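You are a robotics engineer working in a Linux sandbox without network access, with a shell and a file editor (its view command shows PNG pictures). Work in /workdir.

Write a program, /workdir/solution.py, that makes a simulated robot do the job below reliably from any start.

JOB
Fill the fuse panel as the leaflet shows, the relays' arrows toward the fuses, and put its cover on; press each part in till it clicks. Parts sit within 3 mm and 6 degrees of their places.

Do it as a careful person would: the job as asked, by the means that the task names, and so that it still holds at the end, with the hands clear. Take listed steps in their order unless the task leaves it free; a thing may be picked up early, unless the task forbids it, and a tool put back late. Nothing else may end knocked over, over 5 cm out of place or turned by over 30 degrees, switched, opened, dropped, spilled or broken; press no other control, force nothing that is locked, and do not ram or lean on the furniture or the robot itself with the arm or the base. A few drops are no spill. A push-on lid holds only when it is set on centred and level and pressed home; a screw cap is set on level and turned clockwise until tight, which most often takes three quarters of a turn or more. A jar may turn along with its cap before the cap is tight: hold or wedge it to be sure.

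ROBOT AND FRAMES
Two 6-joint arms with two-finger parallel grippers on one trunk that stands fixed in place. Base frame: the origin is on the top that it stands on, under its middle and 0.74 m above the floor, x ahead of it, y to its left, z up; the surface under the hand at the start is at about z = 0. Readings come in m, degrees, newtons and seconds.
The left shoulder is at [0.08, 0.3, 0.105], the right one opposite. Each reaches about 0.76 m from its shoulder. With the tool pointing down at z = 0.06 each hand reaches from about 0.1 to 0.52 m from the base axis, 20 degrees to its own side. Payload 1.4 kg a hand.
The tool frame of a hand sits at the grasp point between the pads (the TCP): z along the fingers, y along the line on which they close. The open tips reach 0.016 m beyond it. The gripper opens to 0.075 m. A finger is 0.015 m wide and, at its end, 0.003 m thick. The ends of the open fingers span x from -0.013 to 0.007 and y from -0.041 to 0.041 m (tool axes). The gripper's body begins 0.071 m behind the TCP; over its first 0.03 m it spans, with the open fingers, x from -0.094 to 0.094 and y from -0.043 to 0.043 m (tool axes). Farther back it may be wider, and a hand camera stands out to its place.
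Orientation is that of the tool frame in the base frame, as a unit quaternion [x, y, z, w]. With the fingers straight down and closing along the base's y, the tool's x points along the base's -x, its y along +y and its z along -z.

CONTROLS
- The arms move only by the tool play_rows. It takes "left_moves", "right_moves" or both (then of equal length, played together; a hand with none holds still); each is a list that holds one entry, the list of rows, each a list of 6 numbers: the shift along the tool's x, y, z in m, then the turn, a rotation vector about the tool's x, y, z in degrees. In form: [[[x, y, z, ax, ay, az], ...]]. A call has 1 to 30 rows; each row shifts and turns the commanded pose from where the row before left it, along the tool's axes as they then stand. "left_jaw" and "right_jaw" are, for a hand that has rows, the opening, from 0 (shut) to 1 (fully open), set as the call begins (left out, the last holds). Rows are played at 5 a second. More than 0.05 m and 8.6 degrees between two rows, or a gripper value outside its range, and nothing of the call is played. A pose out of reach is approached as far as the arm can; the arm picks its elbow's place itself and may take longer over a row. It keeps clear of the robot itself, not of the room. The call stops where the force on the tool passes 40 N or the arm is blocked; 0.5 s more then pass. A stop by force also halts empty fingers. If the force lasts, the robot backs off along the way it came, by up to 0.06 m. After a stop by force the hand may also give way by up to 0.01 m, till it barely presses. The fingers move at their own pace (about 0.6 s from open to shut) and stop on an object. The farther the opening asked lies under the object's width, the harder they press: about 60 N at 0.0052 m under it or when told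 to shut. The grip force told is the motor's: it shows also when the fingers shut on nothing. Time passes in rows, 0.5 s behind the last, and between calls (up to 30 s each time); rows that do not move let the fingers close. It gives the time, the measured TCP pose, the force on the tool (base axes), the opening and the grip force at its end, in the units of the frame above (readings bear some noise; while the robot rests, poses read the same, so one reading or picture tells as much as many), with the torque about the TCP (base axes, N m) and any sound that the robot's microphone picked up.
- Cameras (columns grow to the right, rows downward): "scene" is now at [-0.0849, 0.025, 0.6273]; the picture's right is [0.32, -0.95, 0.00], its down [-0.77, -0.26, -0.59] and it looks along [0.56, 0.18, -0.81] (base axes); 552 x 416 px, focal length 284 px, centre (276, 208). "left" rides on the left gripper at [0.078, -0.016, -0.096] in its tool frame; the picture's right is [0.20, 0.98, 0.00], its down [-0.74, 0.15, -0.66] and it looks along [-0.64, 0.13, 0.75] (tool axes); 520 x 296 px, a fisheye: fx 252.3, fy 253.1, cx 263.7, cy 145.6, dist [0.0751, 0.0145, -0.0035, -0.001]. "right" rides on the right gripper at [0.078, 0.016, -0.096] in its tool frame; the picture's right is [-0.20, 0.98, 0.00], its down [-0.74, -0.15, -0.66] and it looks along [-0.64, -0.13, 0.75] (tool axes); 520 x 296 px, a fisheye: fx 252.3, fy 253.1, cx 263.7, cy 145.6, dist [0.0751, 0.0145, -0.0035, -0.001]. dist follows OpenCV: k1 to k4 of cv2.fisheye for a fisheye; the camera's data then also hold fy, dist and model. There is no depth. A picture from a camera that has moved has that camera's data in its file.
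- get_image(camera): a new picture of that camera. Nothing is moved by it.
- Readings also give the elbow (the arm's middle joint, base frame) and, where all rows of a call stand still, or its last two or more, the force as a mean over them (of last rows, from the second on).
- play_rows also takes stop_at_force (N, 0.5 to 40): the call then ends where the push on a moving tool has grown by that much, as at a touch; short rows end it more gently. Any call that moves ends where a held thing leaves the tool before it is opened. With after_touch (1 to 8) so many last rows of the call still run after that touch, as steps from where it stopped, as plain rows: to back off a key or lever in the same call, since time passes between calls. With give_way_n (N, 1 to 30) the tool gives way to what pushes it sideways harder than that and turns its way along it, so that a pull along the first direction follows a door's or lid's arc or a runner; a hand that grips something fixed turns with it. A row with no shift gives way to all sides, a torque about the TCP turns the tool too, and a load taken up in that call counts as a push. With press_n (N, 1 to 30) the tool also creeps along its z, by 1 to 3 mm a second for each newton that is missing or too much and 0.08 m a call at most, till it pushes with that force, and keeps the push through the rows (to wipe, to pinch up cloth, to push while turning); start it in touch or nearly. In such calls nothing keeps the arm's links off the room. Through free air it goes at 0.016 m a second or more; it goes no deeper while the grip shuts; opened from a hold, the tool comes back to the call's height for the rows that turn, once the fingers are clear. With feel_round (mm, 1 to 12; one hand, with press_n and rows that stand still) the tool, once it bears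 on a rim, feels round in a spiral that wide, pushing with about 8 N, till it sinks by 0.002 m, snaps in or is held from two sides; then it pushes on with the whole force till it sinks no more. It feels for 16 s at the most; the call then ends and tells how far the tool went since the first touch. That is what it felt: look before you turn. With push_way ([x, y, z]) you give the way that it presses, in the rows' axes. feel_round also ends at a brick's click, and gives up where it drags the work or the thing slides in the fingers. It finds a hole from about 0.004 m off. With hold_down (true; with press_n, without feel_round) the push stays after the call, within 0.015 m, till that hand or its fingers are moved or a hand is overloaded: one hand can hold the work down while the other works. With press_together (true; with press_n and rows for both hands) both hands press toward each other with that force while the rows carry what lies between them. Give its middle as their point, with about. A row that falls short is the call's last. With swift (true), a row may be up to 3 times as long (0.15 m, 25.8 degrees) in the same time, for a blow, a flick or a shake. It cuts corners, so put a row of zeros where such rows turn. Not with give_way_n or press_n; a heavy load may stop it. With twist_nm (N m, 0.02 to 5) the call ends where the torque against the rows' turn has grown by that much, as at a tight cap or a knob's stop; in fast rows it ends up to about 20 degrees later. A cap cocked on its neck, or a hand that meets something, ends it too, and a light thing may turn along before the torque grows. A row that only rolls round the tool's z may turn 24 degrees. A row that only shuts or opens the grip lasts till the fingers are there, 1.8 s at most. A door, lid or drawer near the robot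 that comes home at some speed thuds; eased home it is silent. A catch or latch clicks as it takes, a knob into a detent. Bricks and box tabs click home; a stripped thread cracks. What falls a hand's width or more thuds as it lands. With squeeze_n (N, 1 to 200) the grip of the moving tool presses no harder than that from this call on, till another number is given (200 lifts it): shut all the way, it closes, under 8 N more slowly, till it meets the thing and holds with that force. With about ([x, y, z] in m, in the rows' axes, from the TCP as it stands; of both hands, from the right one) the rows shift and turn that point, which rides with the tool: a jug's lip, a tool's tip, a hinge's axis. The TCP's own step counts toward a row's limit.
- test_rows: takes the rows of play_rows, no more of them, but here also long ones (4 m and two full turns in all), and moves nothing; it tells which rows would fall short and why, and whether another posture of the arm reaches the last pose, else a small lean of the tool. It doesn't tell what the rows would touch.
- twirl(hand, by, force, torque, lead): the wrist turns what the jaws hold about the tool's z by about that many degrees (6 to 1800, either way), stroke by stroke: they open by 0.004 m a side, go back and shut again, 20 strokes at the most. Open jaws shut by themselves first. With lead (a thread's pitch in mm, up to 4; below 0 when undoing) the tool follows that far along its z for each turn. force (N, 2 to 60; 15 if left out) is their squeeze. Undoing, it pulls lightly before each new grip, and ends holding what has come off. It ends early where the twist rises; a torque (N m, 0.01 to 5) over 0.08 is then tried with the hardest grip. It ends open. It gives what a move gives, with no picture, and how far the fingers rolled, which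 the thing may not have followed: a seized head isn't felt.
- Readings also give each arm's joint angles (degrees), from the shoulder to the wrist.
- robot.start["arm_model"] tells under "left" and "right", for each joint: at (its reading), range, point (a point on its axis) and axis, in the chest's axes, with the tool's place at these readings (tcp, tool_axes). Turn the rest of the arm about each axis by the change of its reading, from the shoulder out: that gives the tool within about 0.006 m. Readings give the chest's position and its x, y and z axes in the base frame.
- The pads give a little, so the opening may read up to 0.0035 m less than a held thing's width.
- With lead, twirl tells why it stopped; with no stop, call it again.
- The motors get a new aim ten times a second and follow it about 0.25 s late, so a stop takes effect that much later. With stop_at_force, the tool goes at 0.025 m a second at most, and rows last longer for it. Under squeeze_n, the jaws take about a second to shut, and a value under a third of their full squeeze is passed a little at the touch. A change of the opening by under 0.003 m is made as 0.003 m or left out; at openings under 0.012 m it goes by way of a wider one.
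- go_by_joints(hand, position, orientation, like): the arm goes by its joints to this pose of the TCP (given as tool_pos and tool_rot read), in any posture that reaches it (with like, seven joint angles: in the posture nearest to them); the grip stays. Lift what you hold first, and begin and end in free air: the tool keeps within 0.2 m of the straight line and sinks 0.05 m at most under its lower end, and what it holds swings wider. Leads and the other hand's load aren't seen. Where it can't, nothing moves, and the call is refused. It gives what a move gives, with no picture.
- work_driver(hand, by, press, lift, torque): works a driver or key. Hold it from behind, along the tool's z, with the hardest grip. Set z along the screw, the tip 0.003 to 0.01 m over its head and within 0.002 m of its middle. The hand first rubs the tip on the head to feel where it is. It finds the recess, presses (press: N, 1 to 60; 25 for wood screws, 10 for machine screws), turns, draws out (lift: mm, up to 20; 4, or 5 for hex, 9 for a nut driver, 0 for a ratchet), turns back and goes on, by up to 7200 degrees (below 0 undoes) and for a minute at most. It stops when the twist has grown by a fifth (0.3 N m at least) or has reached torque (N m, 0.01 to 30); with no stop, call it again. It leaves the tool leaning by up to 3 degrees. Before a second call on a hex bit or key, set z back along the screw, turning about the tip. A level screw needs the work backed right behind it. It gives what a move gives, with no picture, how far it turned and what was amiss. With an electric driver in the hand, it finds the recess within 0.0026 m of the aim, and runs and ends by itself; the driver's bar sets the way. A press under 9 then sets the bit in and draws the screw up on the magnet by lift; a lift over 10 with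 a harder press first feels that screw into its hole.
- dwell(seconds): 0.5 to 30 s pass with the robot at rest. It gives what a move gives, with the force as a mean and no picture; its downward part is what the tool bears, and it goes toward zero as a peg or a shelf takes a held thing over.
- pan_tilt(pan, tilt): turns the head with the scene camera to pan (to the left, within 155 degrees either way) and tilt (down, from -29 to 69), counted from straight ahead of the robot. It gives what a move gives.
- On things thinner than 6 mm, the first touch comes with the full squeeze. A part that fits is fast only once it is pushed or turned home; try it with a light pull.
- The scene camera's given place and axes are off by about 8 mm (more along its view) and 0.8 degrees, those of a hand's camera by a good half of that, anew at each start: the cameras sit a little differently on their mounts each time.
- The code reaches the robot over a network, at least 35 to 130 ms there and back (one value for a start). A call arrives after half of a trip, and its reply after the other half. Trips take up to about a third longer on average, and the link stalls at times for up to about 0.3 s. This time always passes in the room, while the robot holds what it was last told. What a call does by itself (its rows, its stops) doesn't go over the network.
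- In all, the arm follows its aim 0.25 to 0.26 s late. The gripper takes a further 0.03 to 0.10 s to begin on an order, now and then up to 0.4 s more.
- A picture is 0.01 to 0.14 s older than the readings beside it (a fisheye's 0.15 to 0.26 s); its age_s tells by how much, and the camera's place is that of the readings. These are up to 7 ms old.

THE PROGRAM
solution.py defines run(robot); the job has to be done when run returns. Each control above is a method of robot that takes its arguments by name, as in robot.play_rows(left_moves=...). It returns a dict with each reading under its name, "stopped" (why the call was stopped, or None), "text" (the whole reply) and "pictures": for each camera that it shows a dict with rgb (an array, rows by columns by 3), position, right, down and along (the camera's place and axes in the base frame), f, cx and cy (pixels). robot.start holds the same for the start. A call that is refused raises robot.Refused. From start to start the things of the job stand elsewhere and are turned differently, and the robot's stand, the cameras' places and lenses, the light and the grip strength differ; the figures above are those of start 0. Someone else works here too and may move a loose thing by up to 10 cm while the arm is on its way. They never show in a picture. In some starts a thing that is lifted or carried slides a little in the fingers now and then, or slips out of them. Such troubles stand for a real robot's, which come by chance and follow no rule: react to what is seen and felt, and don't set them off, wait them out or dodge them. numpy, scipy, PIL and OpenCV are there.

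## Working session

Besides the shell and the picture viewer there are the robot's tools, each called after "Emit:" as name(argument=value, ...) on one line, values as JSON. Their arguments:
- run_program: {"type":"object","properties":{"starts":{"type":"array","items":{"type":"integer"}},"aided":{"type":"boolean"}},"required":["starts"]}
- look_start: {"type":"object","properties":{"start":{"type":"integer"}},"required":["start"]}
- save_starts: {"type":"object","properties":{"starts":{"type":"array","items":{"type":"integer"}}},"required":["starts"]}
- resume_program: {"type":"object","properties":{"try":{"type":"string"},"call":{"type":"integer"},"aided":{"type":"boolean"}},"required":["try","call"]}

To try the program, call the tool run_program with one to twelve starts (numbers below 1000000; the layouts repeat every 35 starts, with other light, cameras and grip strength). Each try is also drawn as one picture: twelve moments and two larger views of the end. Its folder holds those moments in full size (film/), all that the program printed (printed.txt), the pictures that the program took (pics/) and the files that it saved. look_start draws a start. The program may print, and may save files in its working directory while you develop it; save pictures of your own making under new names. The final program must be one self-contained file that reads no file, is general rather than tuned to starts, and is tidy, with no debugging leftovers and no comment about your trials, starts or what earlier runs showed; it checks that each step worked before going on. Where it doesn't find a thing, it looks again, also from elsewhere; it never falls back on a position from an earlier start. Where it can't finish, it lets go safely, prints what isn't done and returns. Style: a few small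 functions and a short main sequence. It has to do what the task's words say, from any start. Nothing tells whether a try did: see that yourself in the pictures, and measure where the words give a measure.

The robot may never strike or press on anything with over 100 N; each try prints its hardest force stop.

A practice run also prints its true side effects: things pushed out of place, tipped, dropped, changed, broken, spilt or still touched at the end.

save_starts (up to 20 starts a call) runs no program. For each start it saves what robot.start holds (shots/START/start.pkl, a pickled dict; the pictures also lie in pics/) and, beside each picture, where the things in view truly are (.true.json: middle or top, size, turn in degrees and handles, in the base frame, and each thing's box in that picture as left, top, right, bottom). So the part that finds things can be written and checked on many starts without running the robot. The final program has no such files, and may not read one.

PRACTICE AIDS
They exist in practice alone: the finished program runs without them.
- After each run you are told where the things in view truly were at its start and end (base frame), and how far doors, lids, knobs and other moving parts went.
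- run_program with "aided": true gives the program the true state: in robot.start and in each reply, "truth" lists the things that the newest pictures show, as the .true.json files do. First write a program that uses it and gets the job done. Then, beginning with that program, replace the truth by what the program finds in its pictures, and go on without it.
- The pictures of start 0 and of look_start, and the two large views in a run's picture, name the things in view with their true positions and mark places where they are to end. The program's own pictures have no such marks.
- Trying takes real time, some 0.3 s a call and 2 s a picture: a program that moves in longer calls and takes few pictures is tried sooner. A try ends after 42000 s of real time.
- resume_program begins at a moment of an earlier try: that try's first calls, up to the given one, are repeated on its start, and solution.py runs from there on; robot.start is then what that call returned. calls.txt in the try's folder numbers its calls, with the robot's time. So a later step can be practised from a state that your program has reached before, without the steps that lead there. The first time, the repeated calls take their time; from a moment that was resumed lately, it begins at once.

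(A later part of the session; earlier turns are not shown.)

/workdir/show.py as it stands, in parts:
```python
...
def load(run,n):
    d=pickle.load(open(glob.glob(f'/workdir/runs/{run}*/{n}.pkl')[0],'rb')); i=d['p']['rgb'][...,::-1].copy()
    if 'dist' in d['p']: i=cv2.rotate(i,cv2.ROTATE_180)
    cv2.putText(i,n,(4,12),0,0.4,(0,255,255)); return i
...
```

View /workdir/v/a.png

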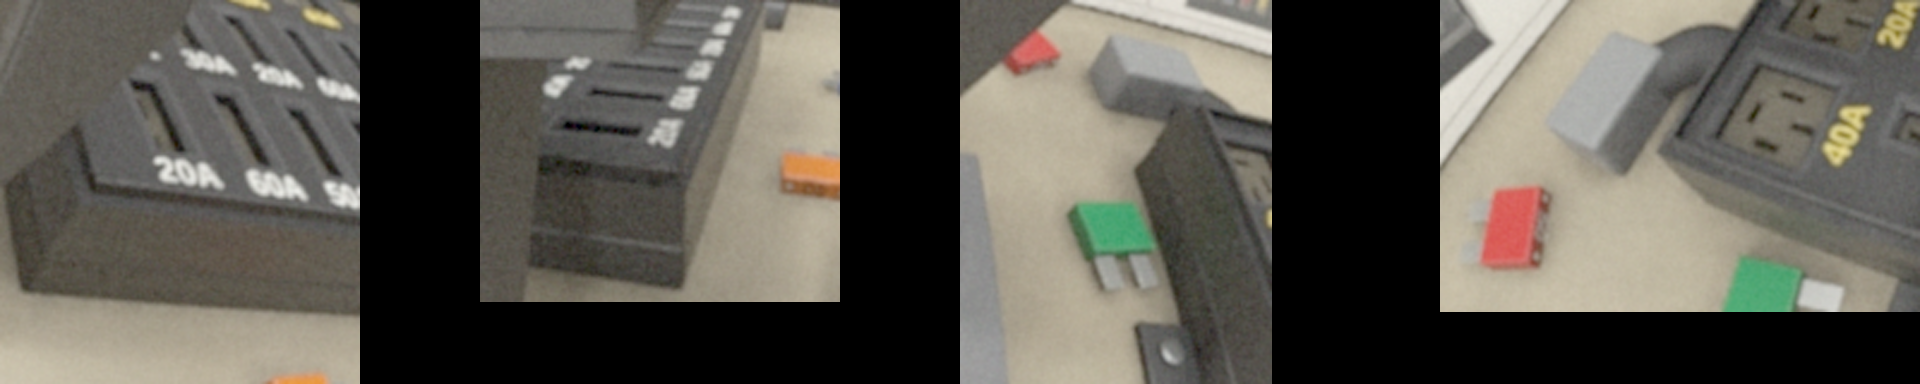

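```bash
cd /workdir; ls; cat kin.py lib.py vis.py
```

```text
__pycache__
cal0.pkl
cal1.pkl
cal2.pkl
kin.py
lib.py
mont.py
pan0.py
pan1.py
pan2.py
pan3.py
pan4.py
panels.pkl
pics
runs
shots
show.py
solution.py
start0
v
vis.py
import numpy as np
from scipy.spatial.transform import Rotation as Rot
def rv(v): return Rot.from_rotvec(v).as_matrix()
def pose(R,p):
    T=np.eye(4); T[:3,:3]=R; T[:3,3]=p; return T
def unit(v):
    v=np.asarray(v,float); return v/np.linalg.norm(v)
class Kin:
    def __init__(s,m,chest):
        k=[0,1,3,4,5,6]
        s.at=np.radians(np.array(m['at'])[k]); s.rng=np.radians(np.array(m['range'])[k])
        s.pt=np.array(m['point'])[k]+chest; s.ax=np.array([unit(m['axis'][i]) for i in k])
        s.T0=pose(Rot.from_matrix(np.array(m['tool_axes']).T).as_matrix(),np.array(m['tcp'])+chest)
    def fk(s,q,full=False):
        T=np.eye(4); P=[];A=[]
        for i in range(6):
            P.append(T[:3,:3]@s.pt[i]+T[:3,3]); A.append(T[:3,:3]@s.ax[i])
            R=rv(s.ax[i]*(q[i]-s.at[i])); T=T@pose(R,s.pt[i]-R@s.pt[i])
        T=T@s.T0
        return (T,np.array(P),np.array(A)) if full else T
    def ik(s,G,q0=None):
        q=s.at.copy() if q0 is None else np.array(q0,float)
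        for it in range(60):
            T,P,A=s.fk(q,True)
            e=np.r_[G[:3,3]-T[:3,3],0.2*Rot.from_matrix(G[:3,:3]@T[:3,:3].T).as_rotvec()]
            if np.linalg.norm(e)<1e-4: return q
            J=np.r_[np.cross(A,T[:3,3]-P).T,0.2*A.T]
            dq=np.linalg.solve(J.T@J+1e-4*np.eye(6),J.T@e)
            q=np.clip(q+dq*min(1,0.4/np.abs(dq).max()),s.rng[:,0],s.rng[:,1])
        return None
import numpy as np, pickle, time
from kin import *
np.set_printoptions(precision=4,suppress=True,linewidth=170)
def frame(p,z,y):
    z=unit(z); y=unit(np.array(y)-np.dot(y,z)*z); return pose(np.c_[np.cross(y,z),y,z],p)
def rvec(R): return Rot.from_matrix(R).as_rotvec()
class Arm:
    def __init__(s,robot,h):
        s.r=robot; s.h=h; d=robot.start
        m=d.get('arm_model') or pickle.load(open('/workdir/shots/0/start.pkl','rb'))['arm_model']
        s.K=Kin(m[h],np.array([0,0,0.105])); s.read(d); s.cmd=s.T.copy()
    def read(s,d):
        s.d=d; h=s.h
        s.T=pose(Rot.from_quat(d[h+'_tool_rot']).as_matrix(),d[h+'_tool_pos'])
        s.q=np.radians(np.array(d[h+'_joint angles'])[[0,1,3,4,5,6]]); s.F=np.array(d[h+'_wrist_force']); s.open=d[h+'_opening']; s.gf=d[h+'_grasp_force']
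        return d
    def joints(s,G):
        d=s.read(s.r.go_by_joints(hand=s.h,position=list(G[:3,3]),orientation=list(Rot.from_matrix(G[:3,:3]).as_quat()))); s.cmd=G.copy(); return d
    def play(s,Ts,jaw=None,**kw):
        for k in range(0,len(Ts),30):
            rows=[]
            for T in Ts[k:k+30]:
                D=np.linalg.inv(s.cmd)@T; rows.append([*map(float,D[:3,3]),*map(float,np.degrees(rvec(D[:3,:3])))]); s.cmd=T.copy()
            a={s.h+'_moves':[rows]}
            if jaw is not None: a[s.h+'_jaw']=min(1,jaw/0.075)
            d=s.read(s.r.play_rows(**a,**kw))
            if d['stopped']: print('STOP',d['stopped']); break
        return d
    def line(s,G,step=0.04,turn=8,A=None):
        A=s.cmd if A is None else A
        w=rvec(A[:3,:3].T@G[:3,:3]); dp=G[:3,3]-A[:3,3]
        n=max(1,int(np.ceil(max(np.linalg.norm(dp)/step,np.degrees(np.linalg.norm(w))/turn))))
        return [pose(A[:3,:3]@rv(w*k/n),A[:3,3]+dp*k/n) for k in range(1,n+1)]
    def go(s,G,step=0.04,**kw): return s.play(s.line(G,step),**kw)
    def goq(s,G,**kw):
        q0=s.K.ik(s.cmd,s.q); q0=s.q if q0 is None else q0
        q1=s.K.ik(G,q0)
        if q1 is None: q1=s.K.ik(G)
        if q1 is None: print('NO IK',G[:3,3]); return None
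        Ts=[];A=s.cmd
        n=int(np.ceil(max(np.degrees(np.abs(q1-q0)).max()/5,1)))
        for k in range(1,n+1):
            T=s.K.fk(q0+(q1-q0)*k/n) if k<n else G
            Ts+=s.line(T,A=A); A=T
        return s.play(Ts,**kw)
    def err(s): return np.r_[(s.T[:3,3]-s.cmd[:3,3])*1000,np.degrees(rvec(s.T[:3,:3]@s.cmd[:3,:3].T))]
    def pic(s,name=None,cam=None):
        d=s.r.get_image(camera=cam or s.h); p=d['pictures'][cam or s.h]
        if name: pickle.dump(dict(p=p,T=s.T,q=s.q,cmd=s.cmd,open=s.open,truth=d.get('truth'),hand=s.h),open(name+'.pkl','wb'))
        return p
def camT(h):
    sg=1 if h=='left' else -1
    R=Rot.from_matrix(np.array([[0.20*sg,0.98,0],[-0.74,0.15*sg,-0.66],[-0.64,0.13*sg,0.75]]).T).as_matrix()
    return pose(R,[0.078,-0.016*sg,-0.096])
import numpy as np, cv2, pickle, glob
from lib import *
def ld(run,n): return pickle.load(open(glob.glob(f'/workdir/runs/{run}*/{n}.pkl')[0],'rb'))
def campose(p): return pose(Rot.from_matrix(np.c_[p['right'],p['down'],p['along']]).as_matrix(),p['position'])
def proj(p,X):
    "camera-frame points to pixels"
    X=np.asarray(X,float)
    if 'dist' not in p: return X[...,:2]/X[...,2:]*p['f']+[p['cx'],p['cy']]
    r=np.hypot(X[...,0],X[...,1])+1e-12; t=np.arctan2(r,X[...,2]); k=p['dist']; t2=t*t
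    td=t*(1+t2*(k[0]+t2*(k[1]+t2*(k[2]+t2*k[3]))))
    return X[...,:2]*(td/r)[...,None]*[p['f'],p['fy']]+[p['cx'],p['cy']]
def rays(p,uv):
    uv=np.asarray(uv,float)
    if 'dist' not in p:
        d=np.concatenate([(uv-[p['cx'],p['cy']])/p['f'],np.ones(uv.shape[:-1]+(1,))],-1); return d/np.linalg.norm(d,axis=-1,keepdims=True)
    m=(uv-[p['cx'],p['cy']])/[p['f'],p['fy']]; td=np.linalg.norm(m,axis=-1)+1e-12; t=td.copy(); k=p['dist']
    for _ in range(12): t2=t*t; t=td/(1+t2*(k[0]+t2*(k[1]+t2*(k[2]+t2*k[3]))))
    return np.concatenate([m*(np.sin(t)/td)[...,None],np.cos(t)[...,None]],-1)
def tf(T,X): return np.asarray(X)@T[:3,:3].T+T[:3,3]
inv=np.linalg.inv
def onplane(p,C,uv,z):
    d=rays(p,uv)@C[:3,:3].T; return C[:3,3]+d*((z-C[2,3])/d[...,2])[...,None]
def rect(p,C,x0,x1,y0,y1,z,res,img=None):
    xs=np.arange(x1,x0,-res); ys=np.arange(y1,y0,-res)
    X=np.stack(np.broadcast_arrays(xs[:,None],ys[None,:],z),-1)
    uv=proj(p,tf(inv(C),X)).astype(np.float32)
    return cv2.remap(p['rgb'] if img is None else img,uv[...,0],uv[...,1],cv2.INTER_CUBIC)
def save(n,i): cv2.imwrite(f'/workdir/v/{n}.png',i[...,::-1] if i.ndim==3 else i)
```

```bash
cd /workdir; cat pan0.py pan1.py pan2.py pan3.py pan4.py show.py mont.py; cat solution.py
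```

```text
from vis import *
from mont import mont
# label centres in panel frame (x away from robot, y left), rough
LAB=np.array([(0.031,0.044*(2-i)) for i in range(5)]+[(x,0.032*(2.5-i)) for x in (-0.022,-0.077) for i in range(6)])
def find_panel(p):
    C=campose(p); res=0.002
    im=rect(p,C,0.1,0.6,-0.45,0.45,0.04,res).astype(np.float32)
    g=im[...,:2].mean(-1)
    best=None
    for a in np.radians(np.arange(-30,31,1.5)):
        xs=np.arange(0.11,-0.11,-res); ys=np.arange(0.13,-0.13,-res)
        X,Y=np.meshgrid(xs,ys,indexing='ij'); U=X*np.cos(a)+Y*np.sin(a); V=-X*np.sin(a)+Y*np.cos(a)
        t=np.zeros(X.shape,np.float32); m=((abs(U)<0.086)&(abs(V)<0.11)).astype(np.float32)
        for l in LAB: t[(abs(U-l[0])<0.004)&(abs(V-l[1])<0.01)]=1
        t=cv2.GaussianBlur(t,(0,0),1)
        s=cv2.matchTemplate(g,t,cv2.TM_CCOEFF_NORMED,mask=m); s=np.nan_to_num(s,posinf=0,neginf=0)
        _,v,_,l=cv2.minMaxLoc(s)
        if best is None or v>best[0]: best=(v,0.6-l[1]*res-0.11,0.45-l[0]*res-0.13,a)
    return best
if __name__=='__main__':
    ims=[];P={}
    for s in range(35):
        d=pickle.load(open(f'shots/{s}/start.pkl','rb')); p=d['pictures']['scene']
        b=find_panel(p); print(s,np.round(b[:3],3),round(np.degrees(b[3]),1)); P[s]=b
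        T=pose(rv([0,0,b[3]]),[b[1],b[2],0])
        ims.append(rect(p,inv(T)@campose(p),-0.1,0.1,-0.12,0.12,0.04,0.0009)[...,::-1])
    mont(ims,'v/a.png',7,1); pickle.dump(P,open('panels.pkl','wb'))
from vis import *
from scipy.optimize import least_squares
from pan0 import LAB
import pan0
ZP=0.04
def labelness(rgb): return rgb[...,:2].astype(np.float32).mean(-1)
def blobtemplate(res,LAB):
    xs=np.arange(0.09,-0.09,-res); ys=np.arange(0.115,-0.115,-res)
    X,Y=np.meshgrid(xs,ys,indexing='ij'); t=np.zeros(X.shape,np.float32)
    for l in LAB: t[(abs(X-l[0])<0.004)&(abs(Y-l[1])<0.01)]=1
    return cv2.GaussianBlur(t,(0,0),0.002/res)
def blobs(p,C,res=0.001):
    "label centres found in the rectified picture, panel frame"
    g=rect(p,C,-0.14,0.14,-0.17,0.17,0,res,labelness(p['rgb']))
    bg=cv2.morphologyEx(g,cv2.MORPH_OPEN,np.ones((13,13)))
    s=(g-bg)/(bg+25)*(bg>3)
    m=cv2.morphologyEx((s>0.55).astype(np.uint8),cv2.MORPH_CLOSE,np.ones((3,4)))
    n,l,st,ce=cv2.connectedComponentsWithStats(m)
    out=[]
    for i in range(1,n):
        x,y,w,h,a=st[i]
        if 17<=w<=28 and 6<=h<=14 and a>60: out.append((0.14-(y+h/2-0.5)*res,0.17-(x+w/2-0.5)*res))
    return np.array(out).reshape(-1,2)
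def solve(p,C,X,uv,w=0.02):
    def f(v):
        Cn=C@pose(rv(v[:3]),v[3:])
        return np.r_[(proj(p,tf(inv(Cn),X))-uv).ravel(),v[:3]*w*57,v[3:]*w*300]
    r=least_squares(f,np.zeros(6),loss='soft_l1',f_scale=0.5); return C@pose(rv(r.x[:3]),r.x[3:]),r.fun[:-6].reshape(-1,2)
def coarse(p,C,LAB):
    for it in range(3):
        B=blobs(p,C)
        if len(B)<5: return None
        best=(0,)
        for a in np.radians(np.arange(-8,8.1,1)) if it==0 else [0]:
          for sc in ([0.9,0.95,1,1.05,1.1] if it==0 else [1]):
            Bm=B@rv([0,0,a])[:2,:2].T*sc
            for t in (LAB[None]-Bm[:,None]).reshape(-1,2):
                if np.linalg.norm(t)>0.04: continue
                D=np.linalg.norm((Bm+t)[:,None]-LAB[None],axis=-1); s=np.exp(-(D.min(1)/0.004)**2).sum()-np.linalg.norm(t)*10
                if s>best[0]: best=(s,D.argmin(1),D.min(1)<0.007)
        if best[0]==0 or best[2].sum()<5: return None
        _,idx,ok=best
        uv=proj(p,tf(inv(C),np.c_[B[ok],np.zeros(ok.sum())])); X=np.c_[LAB[idx[ok]],np.zeros(ok.sum())]
        C,e=solve(p,C,X,uv)
    return C,idx[ok],uv,e
if __name__=='__main__':
    out=[]
    for run,P in (('007_start3/',(0.332,-0.014)),('007_start32/',(0.332,-0.004))):
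        for h in 'lr':
            for k in range(36):
                d=pickle.load(open(f'runs/{run}{h}{k}.pkl','rb')); p=d['p']
                C0=inv(pose(np.eye(3),[*P,ZP]))@campose(p)
                r=coarse(p,C0,LAB)
                if r is None: print(run,h,k,'none'); continue
                D=inv(C0)@r[0]
                if k<8: print(run,h,k,len(r[1]),np.abs(r[3]).mean().round(2),(r[0][:3,3]-C0[:3,3]).round(4)*1000,np.degrees(rvec(r[0][:3,:3]@C0[:3,:3].T)).round(1))
                out.append(dict(run=run,h=h,k=k,d=d,C=r[0],idx=r[1],uv=r[2],e=np.abs(r[3]).mean()))
    pickle.dump(out,open('cal0.pkl','wb'))
from pan1 import *
O=pickle.load(open('cal0.pkl','rb'))
NAMES='40 20 40 40 20 50 30 20 60 40 30 20 60 50 20 40 30'.split()
RES=0.00025
def patch(p,C,c,hx,hy,img):
    xs=c[0]-np.arange(-hx,hx+1)*RES; ys=c[1]-np.arange(-hy,hy+1)*RES
    X=np.stack(np.broadcast_arrays(xs[:,None],ys[None,:],0.),-1)
    uv=proj(p,tf(inv(C),X)).astype(np.float32)
    return cv2.remap(img,uv[...,0],uv[...,1],cv2.INTER_CUBIC)
def peak(s):
    _,v,_,(x,y)=cv2.minMaxLoc(s)
    if not(0<x<s.shape[1]-1 and 0<y<s.shape[0]-1): return 0,0,0
    f=lambda a,b,c:0.5*(a-c)/(a-2*b+c)
    return v,y+f(*s[y-1:y+2,x])-(s.shape[0]-1)/2,x+f(*s[y,x-1:x+2])-(s.shape[1]-1)/2
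L=LAB.copy()
for it in range(4):
    T={}
    for o in O:
        p=o['d']['p']; g=labelness(p['rgb'])
        for i in o['idx']:
            a=patch(p,o['C'],L[i],24,52,g); a=(a-np.percentile(a,20))/(np.percentile(a,97)-np.percentile(a,20))
            w=np.linalg.norm(o['C'][:3,3]-np.r_[L[i],0])**-6
            key=NAMES[i]+('r' if i<5 else 'f'); T.setdefault(key,[0,0]); T[key][0]+=a*w; T[key][1]+=w
    T={k:(v[0]/v[1]).astype(np.float32) for k,v in T.items()}
    res=[[] for _ in L]
    for o in O:
        p=o['d']['p']; g=labelness(p['rgb']); X=[];uv=[];idx=[]
        for i in range(17):
            s=cv2.matchTemplate(patch(p,o['C'],L[i],34,62,g),T[NAMES[i]+('r' if i<5 else 'f')],cv2.TM_CCOEFF_NORMED)
            v,dy,dx=peak(s)
            if v>0.8: idx.append(i); uv.append(proj(p,tf(inv(o['C']),[L[i][0]-dy*RES,L[i][1]-dx*RES,0])))
        o['idx']=np.array(idx); o['uv']=np.array(uv)
        o['C'],e=solve(p,o['C'],np.c_[L[idx],np.zeros(len(idx))],o['uv'],0.001); o['e']=np.abs(e).mean()
    # structure: relay pitch, relay label x, front label x (fuse pitch fixes the scale)
    def model(v): return np.array([(v[1],v[3]+v[0]*(2-i)) for i in range(5)]+[(x,0.032*(2.5-i)) for x in (-0.022,v[2]) for i in range(6)])
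    S=O[::3]
    def f(v):
        M=model(v); r=[]
        for j,o in enumerate(S):
            u=v[4+6*j:10+6*j]; r.append((proj(o['d']['p'],tf(inv(o['C']@pose(rv(u[:3]),u[3:])),np.c_[M[o['idx']],np.zeros(len(o['idx']))]))-o['uv']).ravel())
        return np.concatenate(r)
    r=least_squares(f,np.r_[0.044,0.031,-0.077,0,np.zeros(6*len(S))],loss='soft_l1',f_scale=0.2,max_nfev=6,x_scale='jac'); L=model(r.x)
    print(it,r.x[:4]*1000,np.mean([o['e'] for o in O]),np.abs(r.fun).mean(),np.mean([len(o['idx']) for o in O]))
    for o in O: o['C'],e=solve(o['d']['p'],o['C'],np.c_[L[o['idx']],np.zeros(len(o['idx']))],o['uv'],0.001); o['e']=np.abs(e).mean()
pickle.dump((O,L,T),open('cal1.pkl','wb'))
st=[]
for o in O[:72]:
    p=o['d']['p']
    if o['C'][2,3]<0.17:
        im=rect(p,o['C'],-0.1,0.1,-0.13,0.13,0,0.0002); st.append(im)
m=np.median(np.array(st[:50]),0)
save('a',(np.clip(m/140,0,1)**0.7*255).astype(np.uint8))
from pan1 import *
O,L,T=pickle.load(open('cal1.pkl','rb'))
# finish the structure fit, alternating
def model(v): return np.array([(v[1],v[3]+v[0]*(2-i)) for i in range(5)]+[(x,0.030*(2.5-i)) for x in (-0.021,v[2]) for i in range(6)])
from scipy.sparse import lil_matrix
S=O[::2]
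for o in O:
    o['C'][:3,3]*=30/32
def f(v):
    M=model(v); r=[]
    for j,o in enumerate(S):
        u=v[4+6*j:10+6*j]; r.append((proj(o['d']['p'],tf(inv(o['C']@pose(rv(u[:3]),u[3:])),np.c_[M[o['idx']],np.zeros(len(o['idx']))]))-o['uv']).ravel())
    return np.concatenate(r)
v=np.r_[0.042,0.03,-0.073,0,np.zeros(6*len(S))]
n=[2*len(o['idx']) for o in S]; st=np.r_[0,np.cumsum(n)]
for it in range(6):
    r=f(v); J=np.zeros((len(r),len(v)))
    for k in range(4):
        w=v.copy(); w[k]+=1e-6; J[:,k]=(f(w)-r)/1e-6
    for k in range(6):
        w=v.copy(); w[4+k::6]+=1e-6; dd=(f(w)-r)/1e-6
        for j in range(len(S)): J[st[j]:st[j+1],4+6*j+k]=dd[st[j]:st[j+1]]
    W=1/np.sqrt(1+(r/0.15)**2)
    v-=np.linalg.lstsq(J*W[:,None],r*W,rcond=None)[0]
print(v[:4]*1000,np.abs(f(v)).mean())
L=model(v)
for o in O: o['C'],e=solve(o['d']['p'],o['C'],np.c_[L[o['idx']],np.zeros(len(o['idx']))],o['uv'],0.001); o['e']=np.abs(e).mean()
print(np.mean([o['e'] for o in O]))
pickle.dump((O,L,T),open('cal2.pkl','wb'))
from pan1 import *
O,L,T=pickle.load(open('cal2.pkl','rb'))
AM=pickle.load(open('shots/0/start.pkl','rb'))['arm_model']
K={h[0]:Kin(AM[h],np.array([0,0,0.105])) for h in AM}
for o in O:
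    k=K[o['h']]; d=o['d']; o['Cr']=campose(d['p'])
    o['M']=inv(d['T'])@o['Cr']
for run in ('007_start3/','007_start32/'):
  for h in 'lr':
    Ms=np.array([o['M'] for o in O if o['run']==run and o['h']==h]); M=pose(Rot.from_matrix(Ms[:,:3,:3]).mean().as_matrix(),Ms[:,:3,3].mean(0))
    print(run,h,M[:3,3]*1000,Ms[:,:3,3].std(0)*1000,np.degrees(np.std([rvec(M[:3,:3].T@m[:3,:3]) for m in Ms],0)))
    dq=[]
    for o in O:
        if o['run']==run and o['h']==h:
            o['M']=M; k=K[h]; d=o['d']; o['q']=k.ik(d['T'],d['q']); o['qc']=k.ik(d['cmd'],d['q']); dq.append(o['q']-d['q'])
            Tt,P,A=k.fk(o['q'],True)
            # gravity torques, unit masses at elbow, wrist and hand
            pts=[(P[2],1.2,2),(P[3],1.0,3),(tf(Tt,[0,0,-0.1]),1.0,6)]
            o['g']=np.array([sum(m*np.cross(x-P[j],[0,0,-9.8])@A[j] for x,m,n in pts if j<n) for j in range(6)])
    print(' ik-read',np.degrees(np.mean(dq,0)),np.degrees(np.std(dq,0)))
    print(' q-qc mean',np.degrees(np.mean([o['q']-o['qc'] for o in O if o['run']==run and o['h']==h],0)).round(2),'abs',np.degrees(np.median([abs(o['q']-o['qc']) for o in O if o['run']==run and o['h']==h],0)).round(2))
def fit(run,use):
    S=[o for o in O if o['run']==run]
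    def res(v):
        P=pose(rv([0,0,v[3]]),v[:3]); r=[]
        for o in S:
            a=v[5:35] if o['h']=='l' else v[35:65]
            q=o['q']+a[:6]+a[12:18]*o['g']*use[0]+a[18:24]*np.tanh((o['qc']-o['q'])/0.003)*use[1]+a[24:30]*(o['q']-K[o['h']].at)*use[2]
            C=K[o['h']].fk(q)@o['M']@pose(rv(a[6:9]),a[9:12])
            Cm=o['C'].copy(); Cm[:3,3]*=1+v[4]; Cm=P@Cm
            X=[0,-0.02,0.13]
            r.append(np.r_[(tf(C,X)-tf(Cm,X))*1000,np.degrees(rvec(C[:3,:3]@Cm[:3,:3].T))*2])
        return np.array(r)
    sig=np.r_[np.ones(4),0.05,np.tile(np.r_[[0.03]*6,[0.01]*3,[0.004]*3,[0.01]*6,[0.01]*6,[0.02]*6],2)]
    v0=np.r_[0.332,-0.01,0.04,np.zeros(62)]
    r=least_squares(lambda v:np.r_[res(v).ravel(),(v-v0)/sig*0.5],v0,max_nfev=6,x_scale=sig*0+0.01); v=r.x
    print(run,use,'panel',v[:5].round(4),'rms',np.sqrt((res(v)**2).mean(0)).round(2))
    if use[1]:
      for a in (v[5:35],v[35:]):
        print('  off',np.degrees(a[:6]).round(2),'cam',np.degrees(a[6:9]).round(2),(a[9:12]*1000).round(1),'\n  sag',np.degrees(a[12:18]).round(2),'lash',np.degrees(a[18:24]).round(2),'gain',a[24:30].round(3))
for run in ('007_start3/','007_start32/'):
    for use in ((0,0,0),(1,0,0),(1,1,0),(1,1,1)): fit(run,use)
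import sys,pickle,cv2,glob
from mont import mont
def load(run,n):
    d=pickle.load(open(glob.glob(f'/workdir/runs/{run}*/{n}.pkl')[0],'rb')); i=d['p']['rgb'][...,::-1].copy()
    if 'dist' in d['p']: i=cv2.rotate(i,cv2.ROTATE_180)
    cv2.putText(i,n,(4,12),0,0.4,(0,255,255)); return i
if __name__=='__main__':
    mont([load(sys.argv[2],n) for n in sys.argv[5:]],f'/workdir/v/{sys.argv[1]}.png',int(sys.argv[3]),float(sys.argv[4]))
import sys, cv2, numpy as np
def mont(files, out, cols=2, s=1.0):
    ims=[cv2.imread(f) if isinstance(f,str) else f for f in files]
    ims=[cv2.resize(i,None,fx=s,fy=s,interpolation=cv2.INTER_CUBIC) for i in ims]
    h=max(i.shape[0] for i in ims); w=max(i.shape[1] for i in ims)
    rows=(len(ims)+cols-1)//cols
    M=np.zeros((rows*h,cols*w,3),np.uint8)
    for k,i in enumerate(ims):
        M[k//cols*h:k//cols*h+i.shape[0],k%cols*w:k%cols*w+i.shape[1]]=i
    cv2.imwrite(out,M)
if __name__=='__main__':
    mont(sys.argv[4:],sys.argv[1],int(sys.argv[2]),float(sys.argv[3]))
import sys
sys.path.insert(0,'/workdir')
from vis import *
from pan0 import find_panel
def run(robot):
    L=Arm(robot,'left'); R=Arm(robot,'right')
    b=find_panel(robot.start['pictures']['scene']); print(b)
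    c=np.array([b[1]-0.02,b[2],0.04])
    rng=np.random.default_rng(1)
    for A in (L,R):
        sg=1 if A is L else -1
        home=frame([0.3,0.33*sg,0.14],[0,0,-1],[0,1,0])
        A.joints(frame([0.39,0.29*sg,0.12],[0,0,-1],[0,1,0]))
    for A in (L,R):
        sg=1 if A is L else -1
        home=frame([0.3,0.36*sg,0.14],[0,0,-1],[0,1,0])
        k=0
        A.play([A.cmd],jaw=0.0)
        while k<36:
            yaw=rng.uniform(-110,110); t=rng.normal(0,1,2)*[25,25]
            Rm=rv(np.radians([t[0],t[1],0]))@rv([0,0,np.radians(yaw)])@np.diag([-1,1,-1.])
            C=Rm@camT(A.h)[:3,:3]
            aim=c+np.r_[rng.uniform(-0.04,0.04,2),0]
            look=C@unit([0,-0.2,1])
            if look[2]>-0.5: continue
            cam=aim-look*rng.uniform(0.14,0.24)
            G=pose(Rm,cam-Rm@camT(A.h)[:3,3])
            if G[2,3]<0.085 or G[0,3]>0.45 or cam[2]<0.12: continue
            q=A.K.ik(G)
            if q is None or (q<A.K.rng[:,0]+0.08).any() or (q>A.K.rng[:,1]-0.08).any(): continue
            q0=A.K.ik(A.cmd,A.q)
            if min(A.K.fk(q0+(q-q0)*u)[2,3] for u in np.linspace(0,1,10))<0.075: continue
            A.goq(G); 
            d=robot.dwell(seconds=0.5); A.read(d)
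            A.pic(f'{A.h[0]}{k}'); k+=1
        A.goq(frame([0.3,0.12*sg,0.12],[0,0,-1],[0,1,0]))
        A.go(frame([0.3,0.06*sg,0.08],[0,0,-1],[0,1,0]))
        if A is L:
          for ax in range(3):
            for s in [1]*8+[-1]*12+[1]*4:
                G=A.cmd.copy(); G[ax,3]+=0.001*s; A.play([G]); print(ax,s,A.T[:3,3]*1000,A.err().round(1),A.F)
        A.goq(home)
```

View /workdir/start0/pics/000_scene.png

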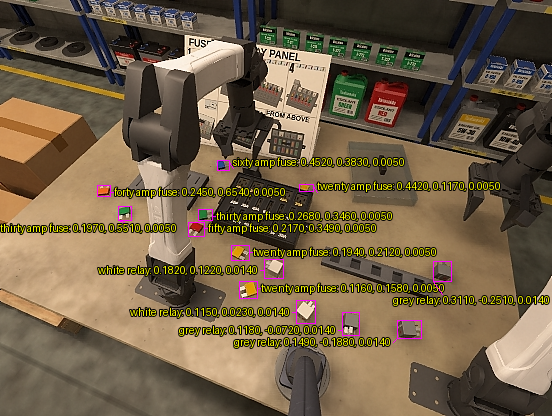

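```bash
cd /workdir; python3 show.py a 006 3 1.0 p1 tray1 f1 f2 r1 r3 c1 g1 s1; ls runs runs/006_start3 shots/0 shots/0/pics
```

```text
runs:
002_start1
004_start3
005_start3
006_start3
007_start3
007_start32

runs/006_start3:
c1.pkl
calls.txt
f1.pkl
f2.pkl
f3.pkl
film
film.png
g1.pkl
g1r.pkl
g2.pkl
g3.pkl
g3r.pkl
leaf1.pkl
leaf2.pkl
leaf3.pkl
leaf4.pkl
p1.pkl
p2.pkl
p3.pkl
p4.pkl
pics
printed.txt
r1.pkl
r2.pkl
r3.pkl
r4.pkl
r5.pkl
r6.pkl
rt1.pkl
s1.pkl
s2.pkl
s3.pkl
solution.py
tray1.pkl
tray2.pkl

shots/0:
pics
start.pkl

shots/0/pics:
000_left.json
000_left.png
000_left.true.json
000_right.json
000_right.png
000_right.true.json
000_scene.json
000_scene.png
000_scene.true.json
```

View /workdir/v/a.png

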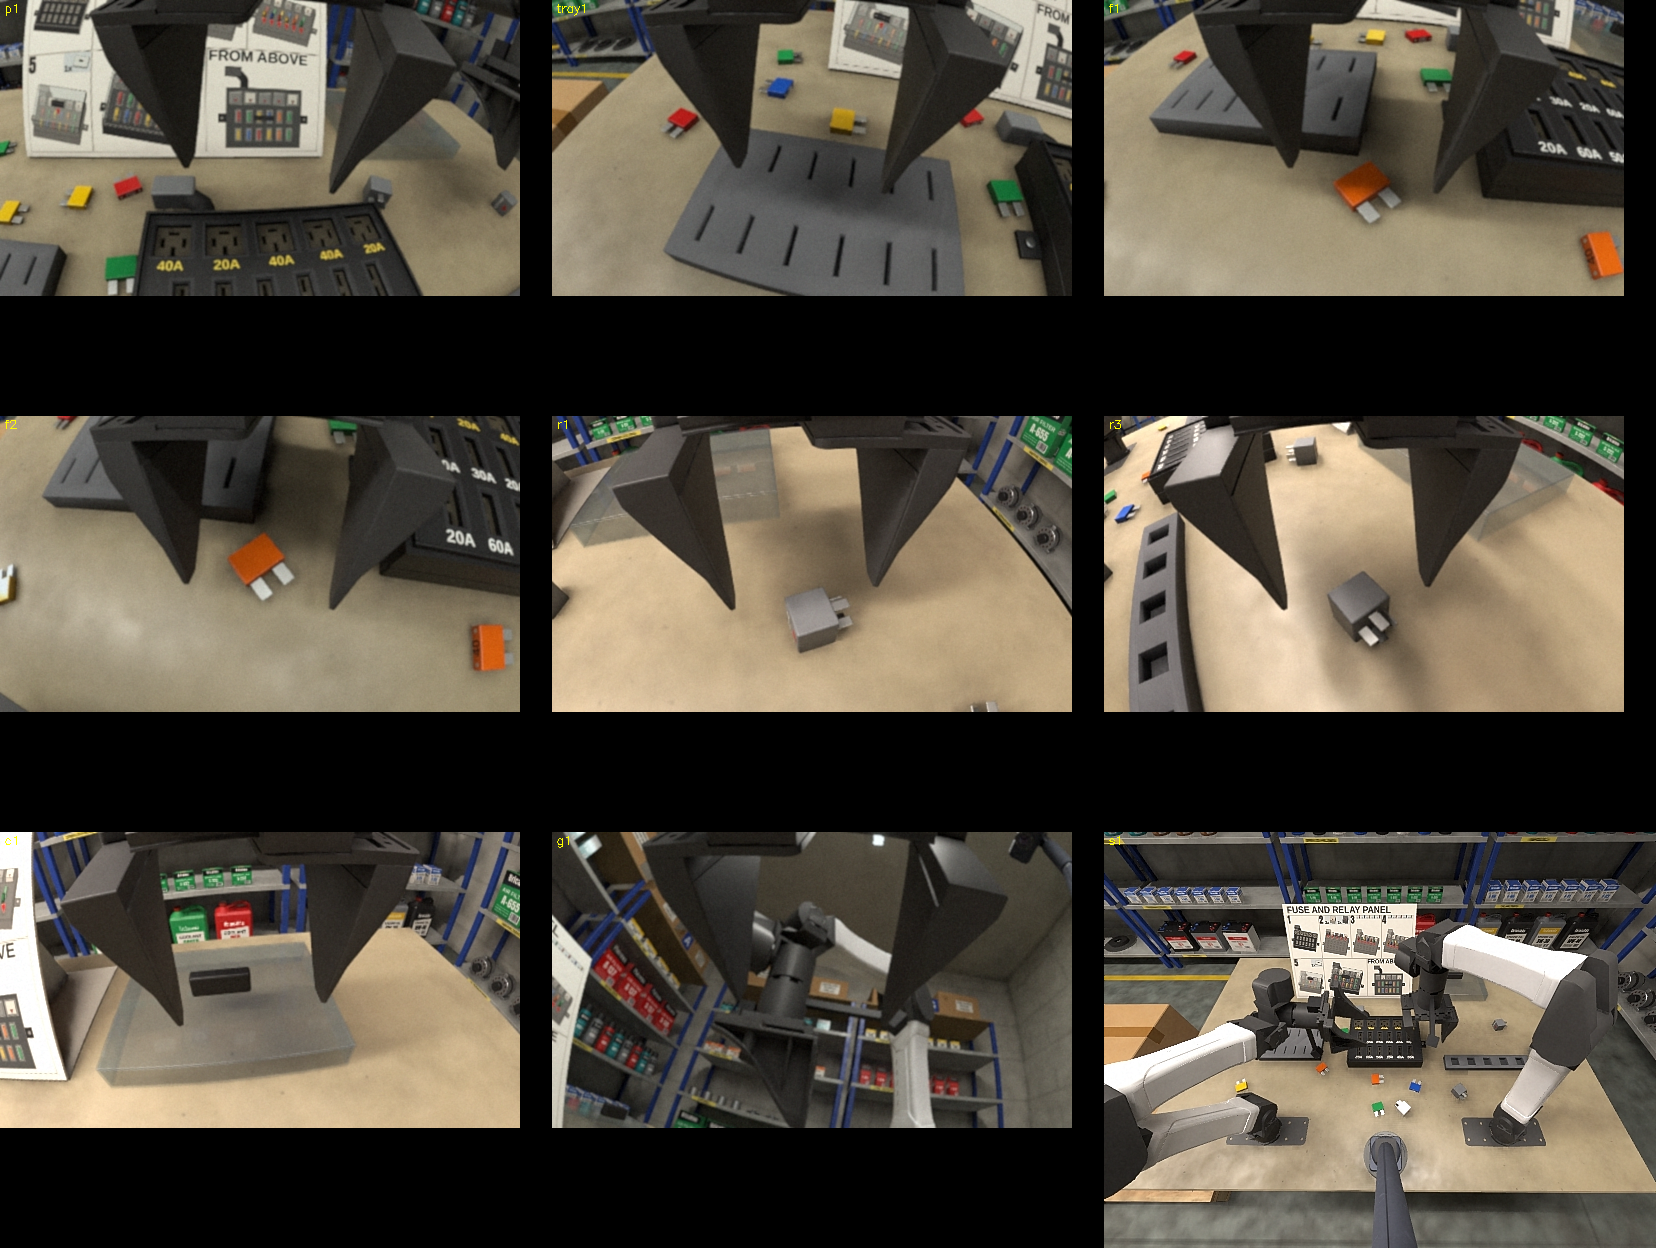

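```bash
cd /workdir; time python3 pan4.py 2>&1 | grep -v "(0, 0, 0)\|(1, 0, 0)" | head -60; python3 - <<'E'
import pickle,numpy as np
d=pickle.load(open('/workdir/runs/007_start3/l3.pkl','rb')); print({k:v for k,v in d['p'].items() if k!='rgb'})
import json
A=[pickle.load(open(f'/workdir/shots/{s}/start.pkl','rb')) for s in range(40)]
print(A[0].keys()); print(A[0]['left_tool_rot'],A[0]['left_tool_pos'],A[0]['left_joint angles'])
print(np.ptp([a['chest position'] for a in A],axis=0), np.ptp([a['arm_model']['left']['point'][0] for a in A],axis=0))
import cv2,PIL; print(cv2.__version__,PIL.__version__)
E
```

```text
007_start3/ l [ 78.2611 -17.1603 -96.5214] [0.2034 0.1513 0.1739] [0.0496 0.046  0.0521]
 ik-read [ 0.0089  0.     -0.0233  0.0191  0.0118  0.0099] [0.0384 0.0684 0.0986 0.0839 0.0511 0.0578]
 q-qc mean [ 0.01 -0.04  0.26 -0.03  0.03 -0.03] abs [0.22 1.09 0.71 0.64 0.68 0.59]
007_start3/ r [ 78.0947  16.2006 -95.8238] [0.1849 0.1557 0.2063] [0.0518 0.0573 0.0461]
 ik-read [-0.0132  0.0076  0.0138 -0.0289 -0.01    0.0026] [0.0392 0.0621 0.0761 0.0743 0.0562 0.0613]
 q-qc mean [ 0.03 -0.03  0.17  0.1   0.06  0.1 ] abs [0.3  0.96 0.78 0.63 0.61 0.66]
007_start32/ l [ 78.2372 -17.1638 -96.5902] [0.1533 0.1617 0.1387] [0.053  0.0564 0.0474]
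 ik-read [ 0.0152 -0.0002 -0.0101 -0.0175  0.0072  0.0081] [0.0432 0.0489 0.0436 0.0593 0.0493 0.0675]
 q-qc mean [-0.03  0.1  -0.04  0.19  0.03 -0.11] abs [0.28 1.05 0.77 0.72 0.73 0.72]
007_start32/ r [ 78.1414  16.2049 -95.8346] [0.1671 0.1801 0.1768] [0.0614 0.0744 0.0504]
 ik-read [-0.0062 -0.0003  0.0119 -0.0141 -0.012  -0.0012] [0.0408 0.0577 0.066  0.0685 0.0612 0.0634]
 q-qc mean [-0.06  0.02  0.09  0.    0.04 -0.01] abs [0.34 1.02 0.92 0.71 0.65 0.49]
007_start3/ (1, 1, 0) panel [ 0.3272 -0.0087  0.0412 -0.0271  0.0036] rms [0.38 0.4  0.42 0.3  0.32 0.21]
  off [ 1.35 -0.14 -1.   -1.3  -0.33 -1.1 ] cam [-0.29  0.48  0.5 ] [ 1.3 -2.   3.3] 
  sag [0.   0.04 0.16 0.29 0.1  0.23] lash [-0.15 -0.01  0.02 -0.02 -0.04 -0.09] gain [ 0.  0. -0. -0. -0. -0.]
  off [-1.37  0.27 -1.32  2.27  0.84 -2.47] cam [ 0.1  -0.11 -0.42] [-0.7 -0.5  0.1] 
  sag [-0.   -0.    0.29  0.35  0.19 -0.06] lash [-0.17 -0.08  0.   -0.01 -0.08 -0.08] gain [0. 0. 0. 0. 0. 0.]
007_start3/ (1, 1, 1) panel [ 0.3273 -0.0091  0.0411 -0.028   0.0064] rms [0.37 0.36 0.41 0.28 0.28 0.21]
  off [ 1.31  0.03 -1.22 -1.29 -0.35 -1.09] cam [-0.21  0.51  0.52] [ 1.4 -2.1  2.8] 
  sag [-0.    0.03  0.18  0.33  0.39  0.16] lash [-0.16 -0.01  0.03 -0.02 -0.04 -0.08] gain [ 0.001  0.003  0.001  0.     0.004 -0.001]
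  off [-1.67  0.68 -1.18  2.28  0.86 -2.46] cam [ 0.26 -0.16 -0.46] [-0.8 -0.8 -0.4] 
  sag [ 0.   -0.06  0.25  0.5   0.74 -0.11] lash [-0.19 -0.08  0.01 -0.   -0.1  -0.08] gain [ 0.006  0.012  0.003  0.002  0.01  -0.   ]
007_start32/ (1, 1, 0) panel [0.3263 0.0057 0.0432 0.0174 0.0006] rms [0.37 0.41 0.57 0.31 0.35 0.24]
  off [-0.99 -0.17 -0.82  2.25  0.74 -2.4 ] cam [-0.51 -0.24 -0.17] [ 5.6  3.  -6.8] 
  sag [ 0.    0.05  0.15  0.27 -0.16  0.32] lash [-0.15 -0.08 -0.02 -0.06 -0.08 -0.09] gain [-0.  0.  0.  0. -0.  0.]
  off [ 0.38  0.04 -1.29  0.18 -1.18  0.98] cam [-0.55 -0.05  0.03] [ 0.8 -4.5 -1.3] 
  sag [-0.    0.03  0.18  0.31  0.13  0.13] lash [-0.16 -0.05  0.02  0.01 -0.08 -0.08] gain [0. 0. 0. 0. 0. 0.]
007_start32/ (1, 1, 1) panel [0.3258 0.0054 0.0425 0.0164 0.0007] rms [0.37 0.34 0.54 0.3  0.3  0.25]
  off [-1.    0.67 -1.04  1.99  0.7  -2.37] cam [-0.35 -0.19 -0.13] [ 5.6  3.  -7.1] 
  sag [-0.   -0.06  0.24  0.42  0.38  0.19] lash [-0.16 -0.07 -0.01 -0.05 -0.1  -0.08] gain [ 0.002  0.012 -0.002  0.002  0.008 -0.001]
  off [ 0.14  0.31 -1.02 -0.15 -1.13  1.08] cam [-0.38 -0.11  0.01] [ 0.7 -4.7 -1.4] 
  sag [-0.   -0.02  0.21  0.46  0.68  0.09] lash [-0.17 -0.05  0.02  0.02 -0.12 -0.07] gain [ 0.006  0.006 -0.004 -0.003  0.012 -0.   ]
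{'position': array([ 0.1601, -0.046 ,  0.1703]), 'right': array([-0.0984,  0.9836, -0.1508]), 'down': array([0.4954, 0.1798, 0.8498]), 'along': array([ 0.863 ,  0.0089, -0.505 ]), 'f': 252.3, 'cx': 263.7, 'cy': 145.6, 'fy': 253.1, 'dist': array([ 0.0751,  0.0145, -0.0035, -0.001 ]), 'model': 'fisheye', 'age_s': 0.206}
dict_keys(['stopped', 'text', 'time', 'left_tool_pos', 'left_tool_rot', 'left_wrist_force', 'left_torque', 'left_opening', 'left_grasp_force', 'left_joint angles', 'left_elbow', 'right_tool_pos', 'right_tool_rot', 'right_wrist_force', 'right_torque', 'right_opening', 'right_grasp_force', 'right_joint angles', 'right_elbow', 'chest position', 'chest axes', 'head pan, tilt', 'pictures', 'arm_model'])
[-0.002, 1.0, -0.007, -0.006] [0.3973, 0.2935, 0.1144] [0.6, 25.2, 0.0, 76.2, 79.3, 89.2, 0.8]
[0.0004 0.0006 0.0004] [0. 0. 0.]
4.12.0 12.3.0
real	0m24.539s
user	0m27.882s
sys	0m0.100s
```

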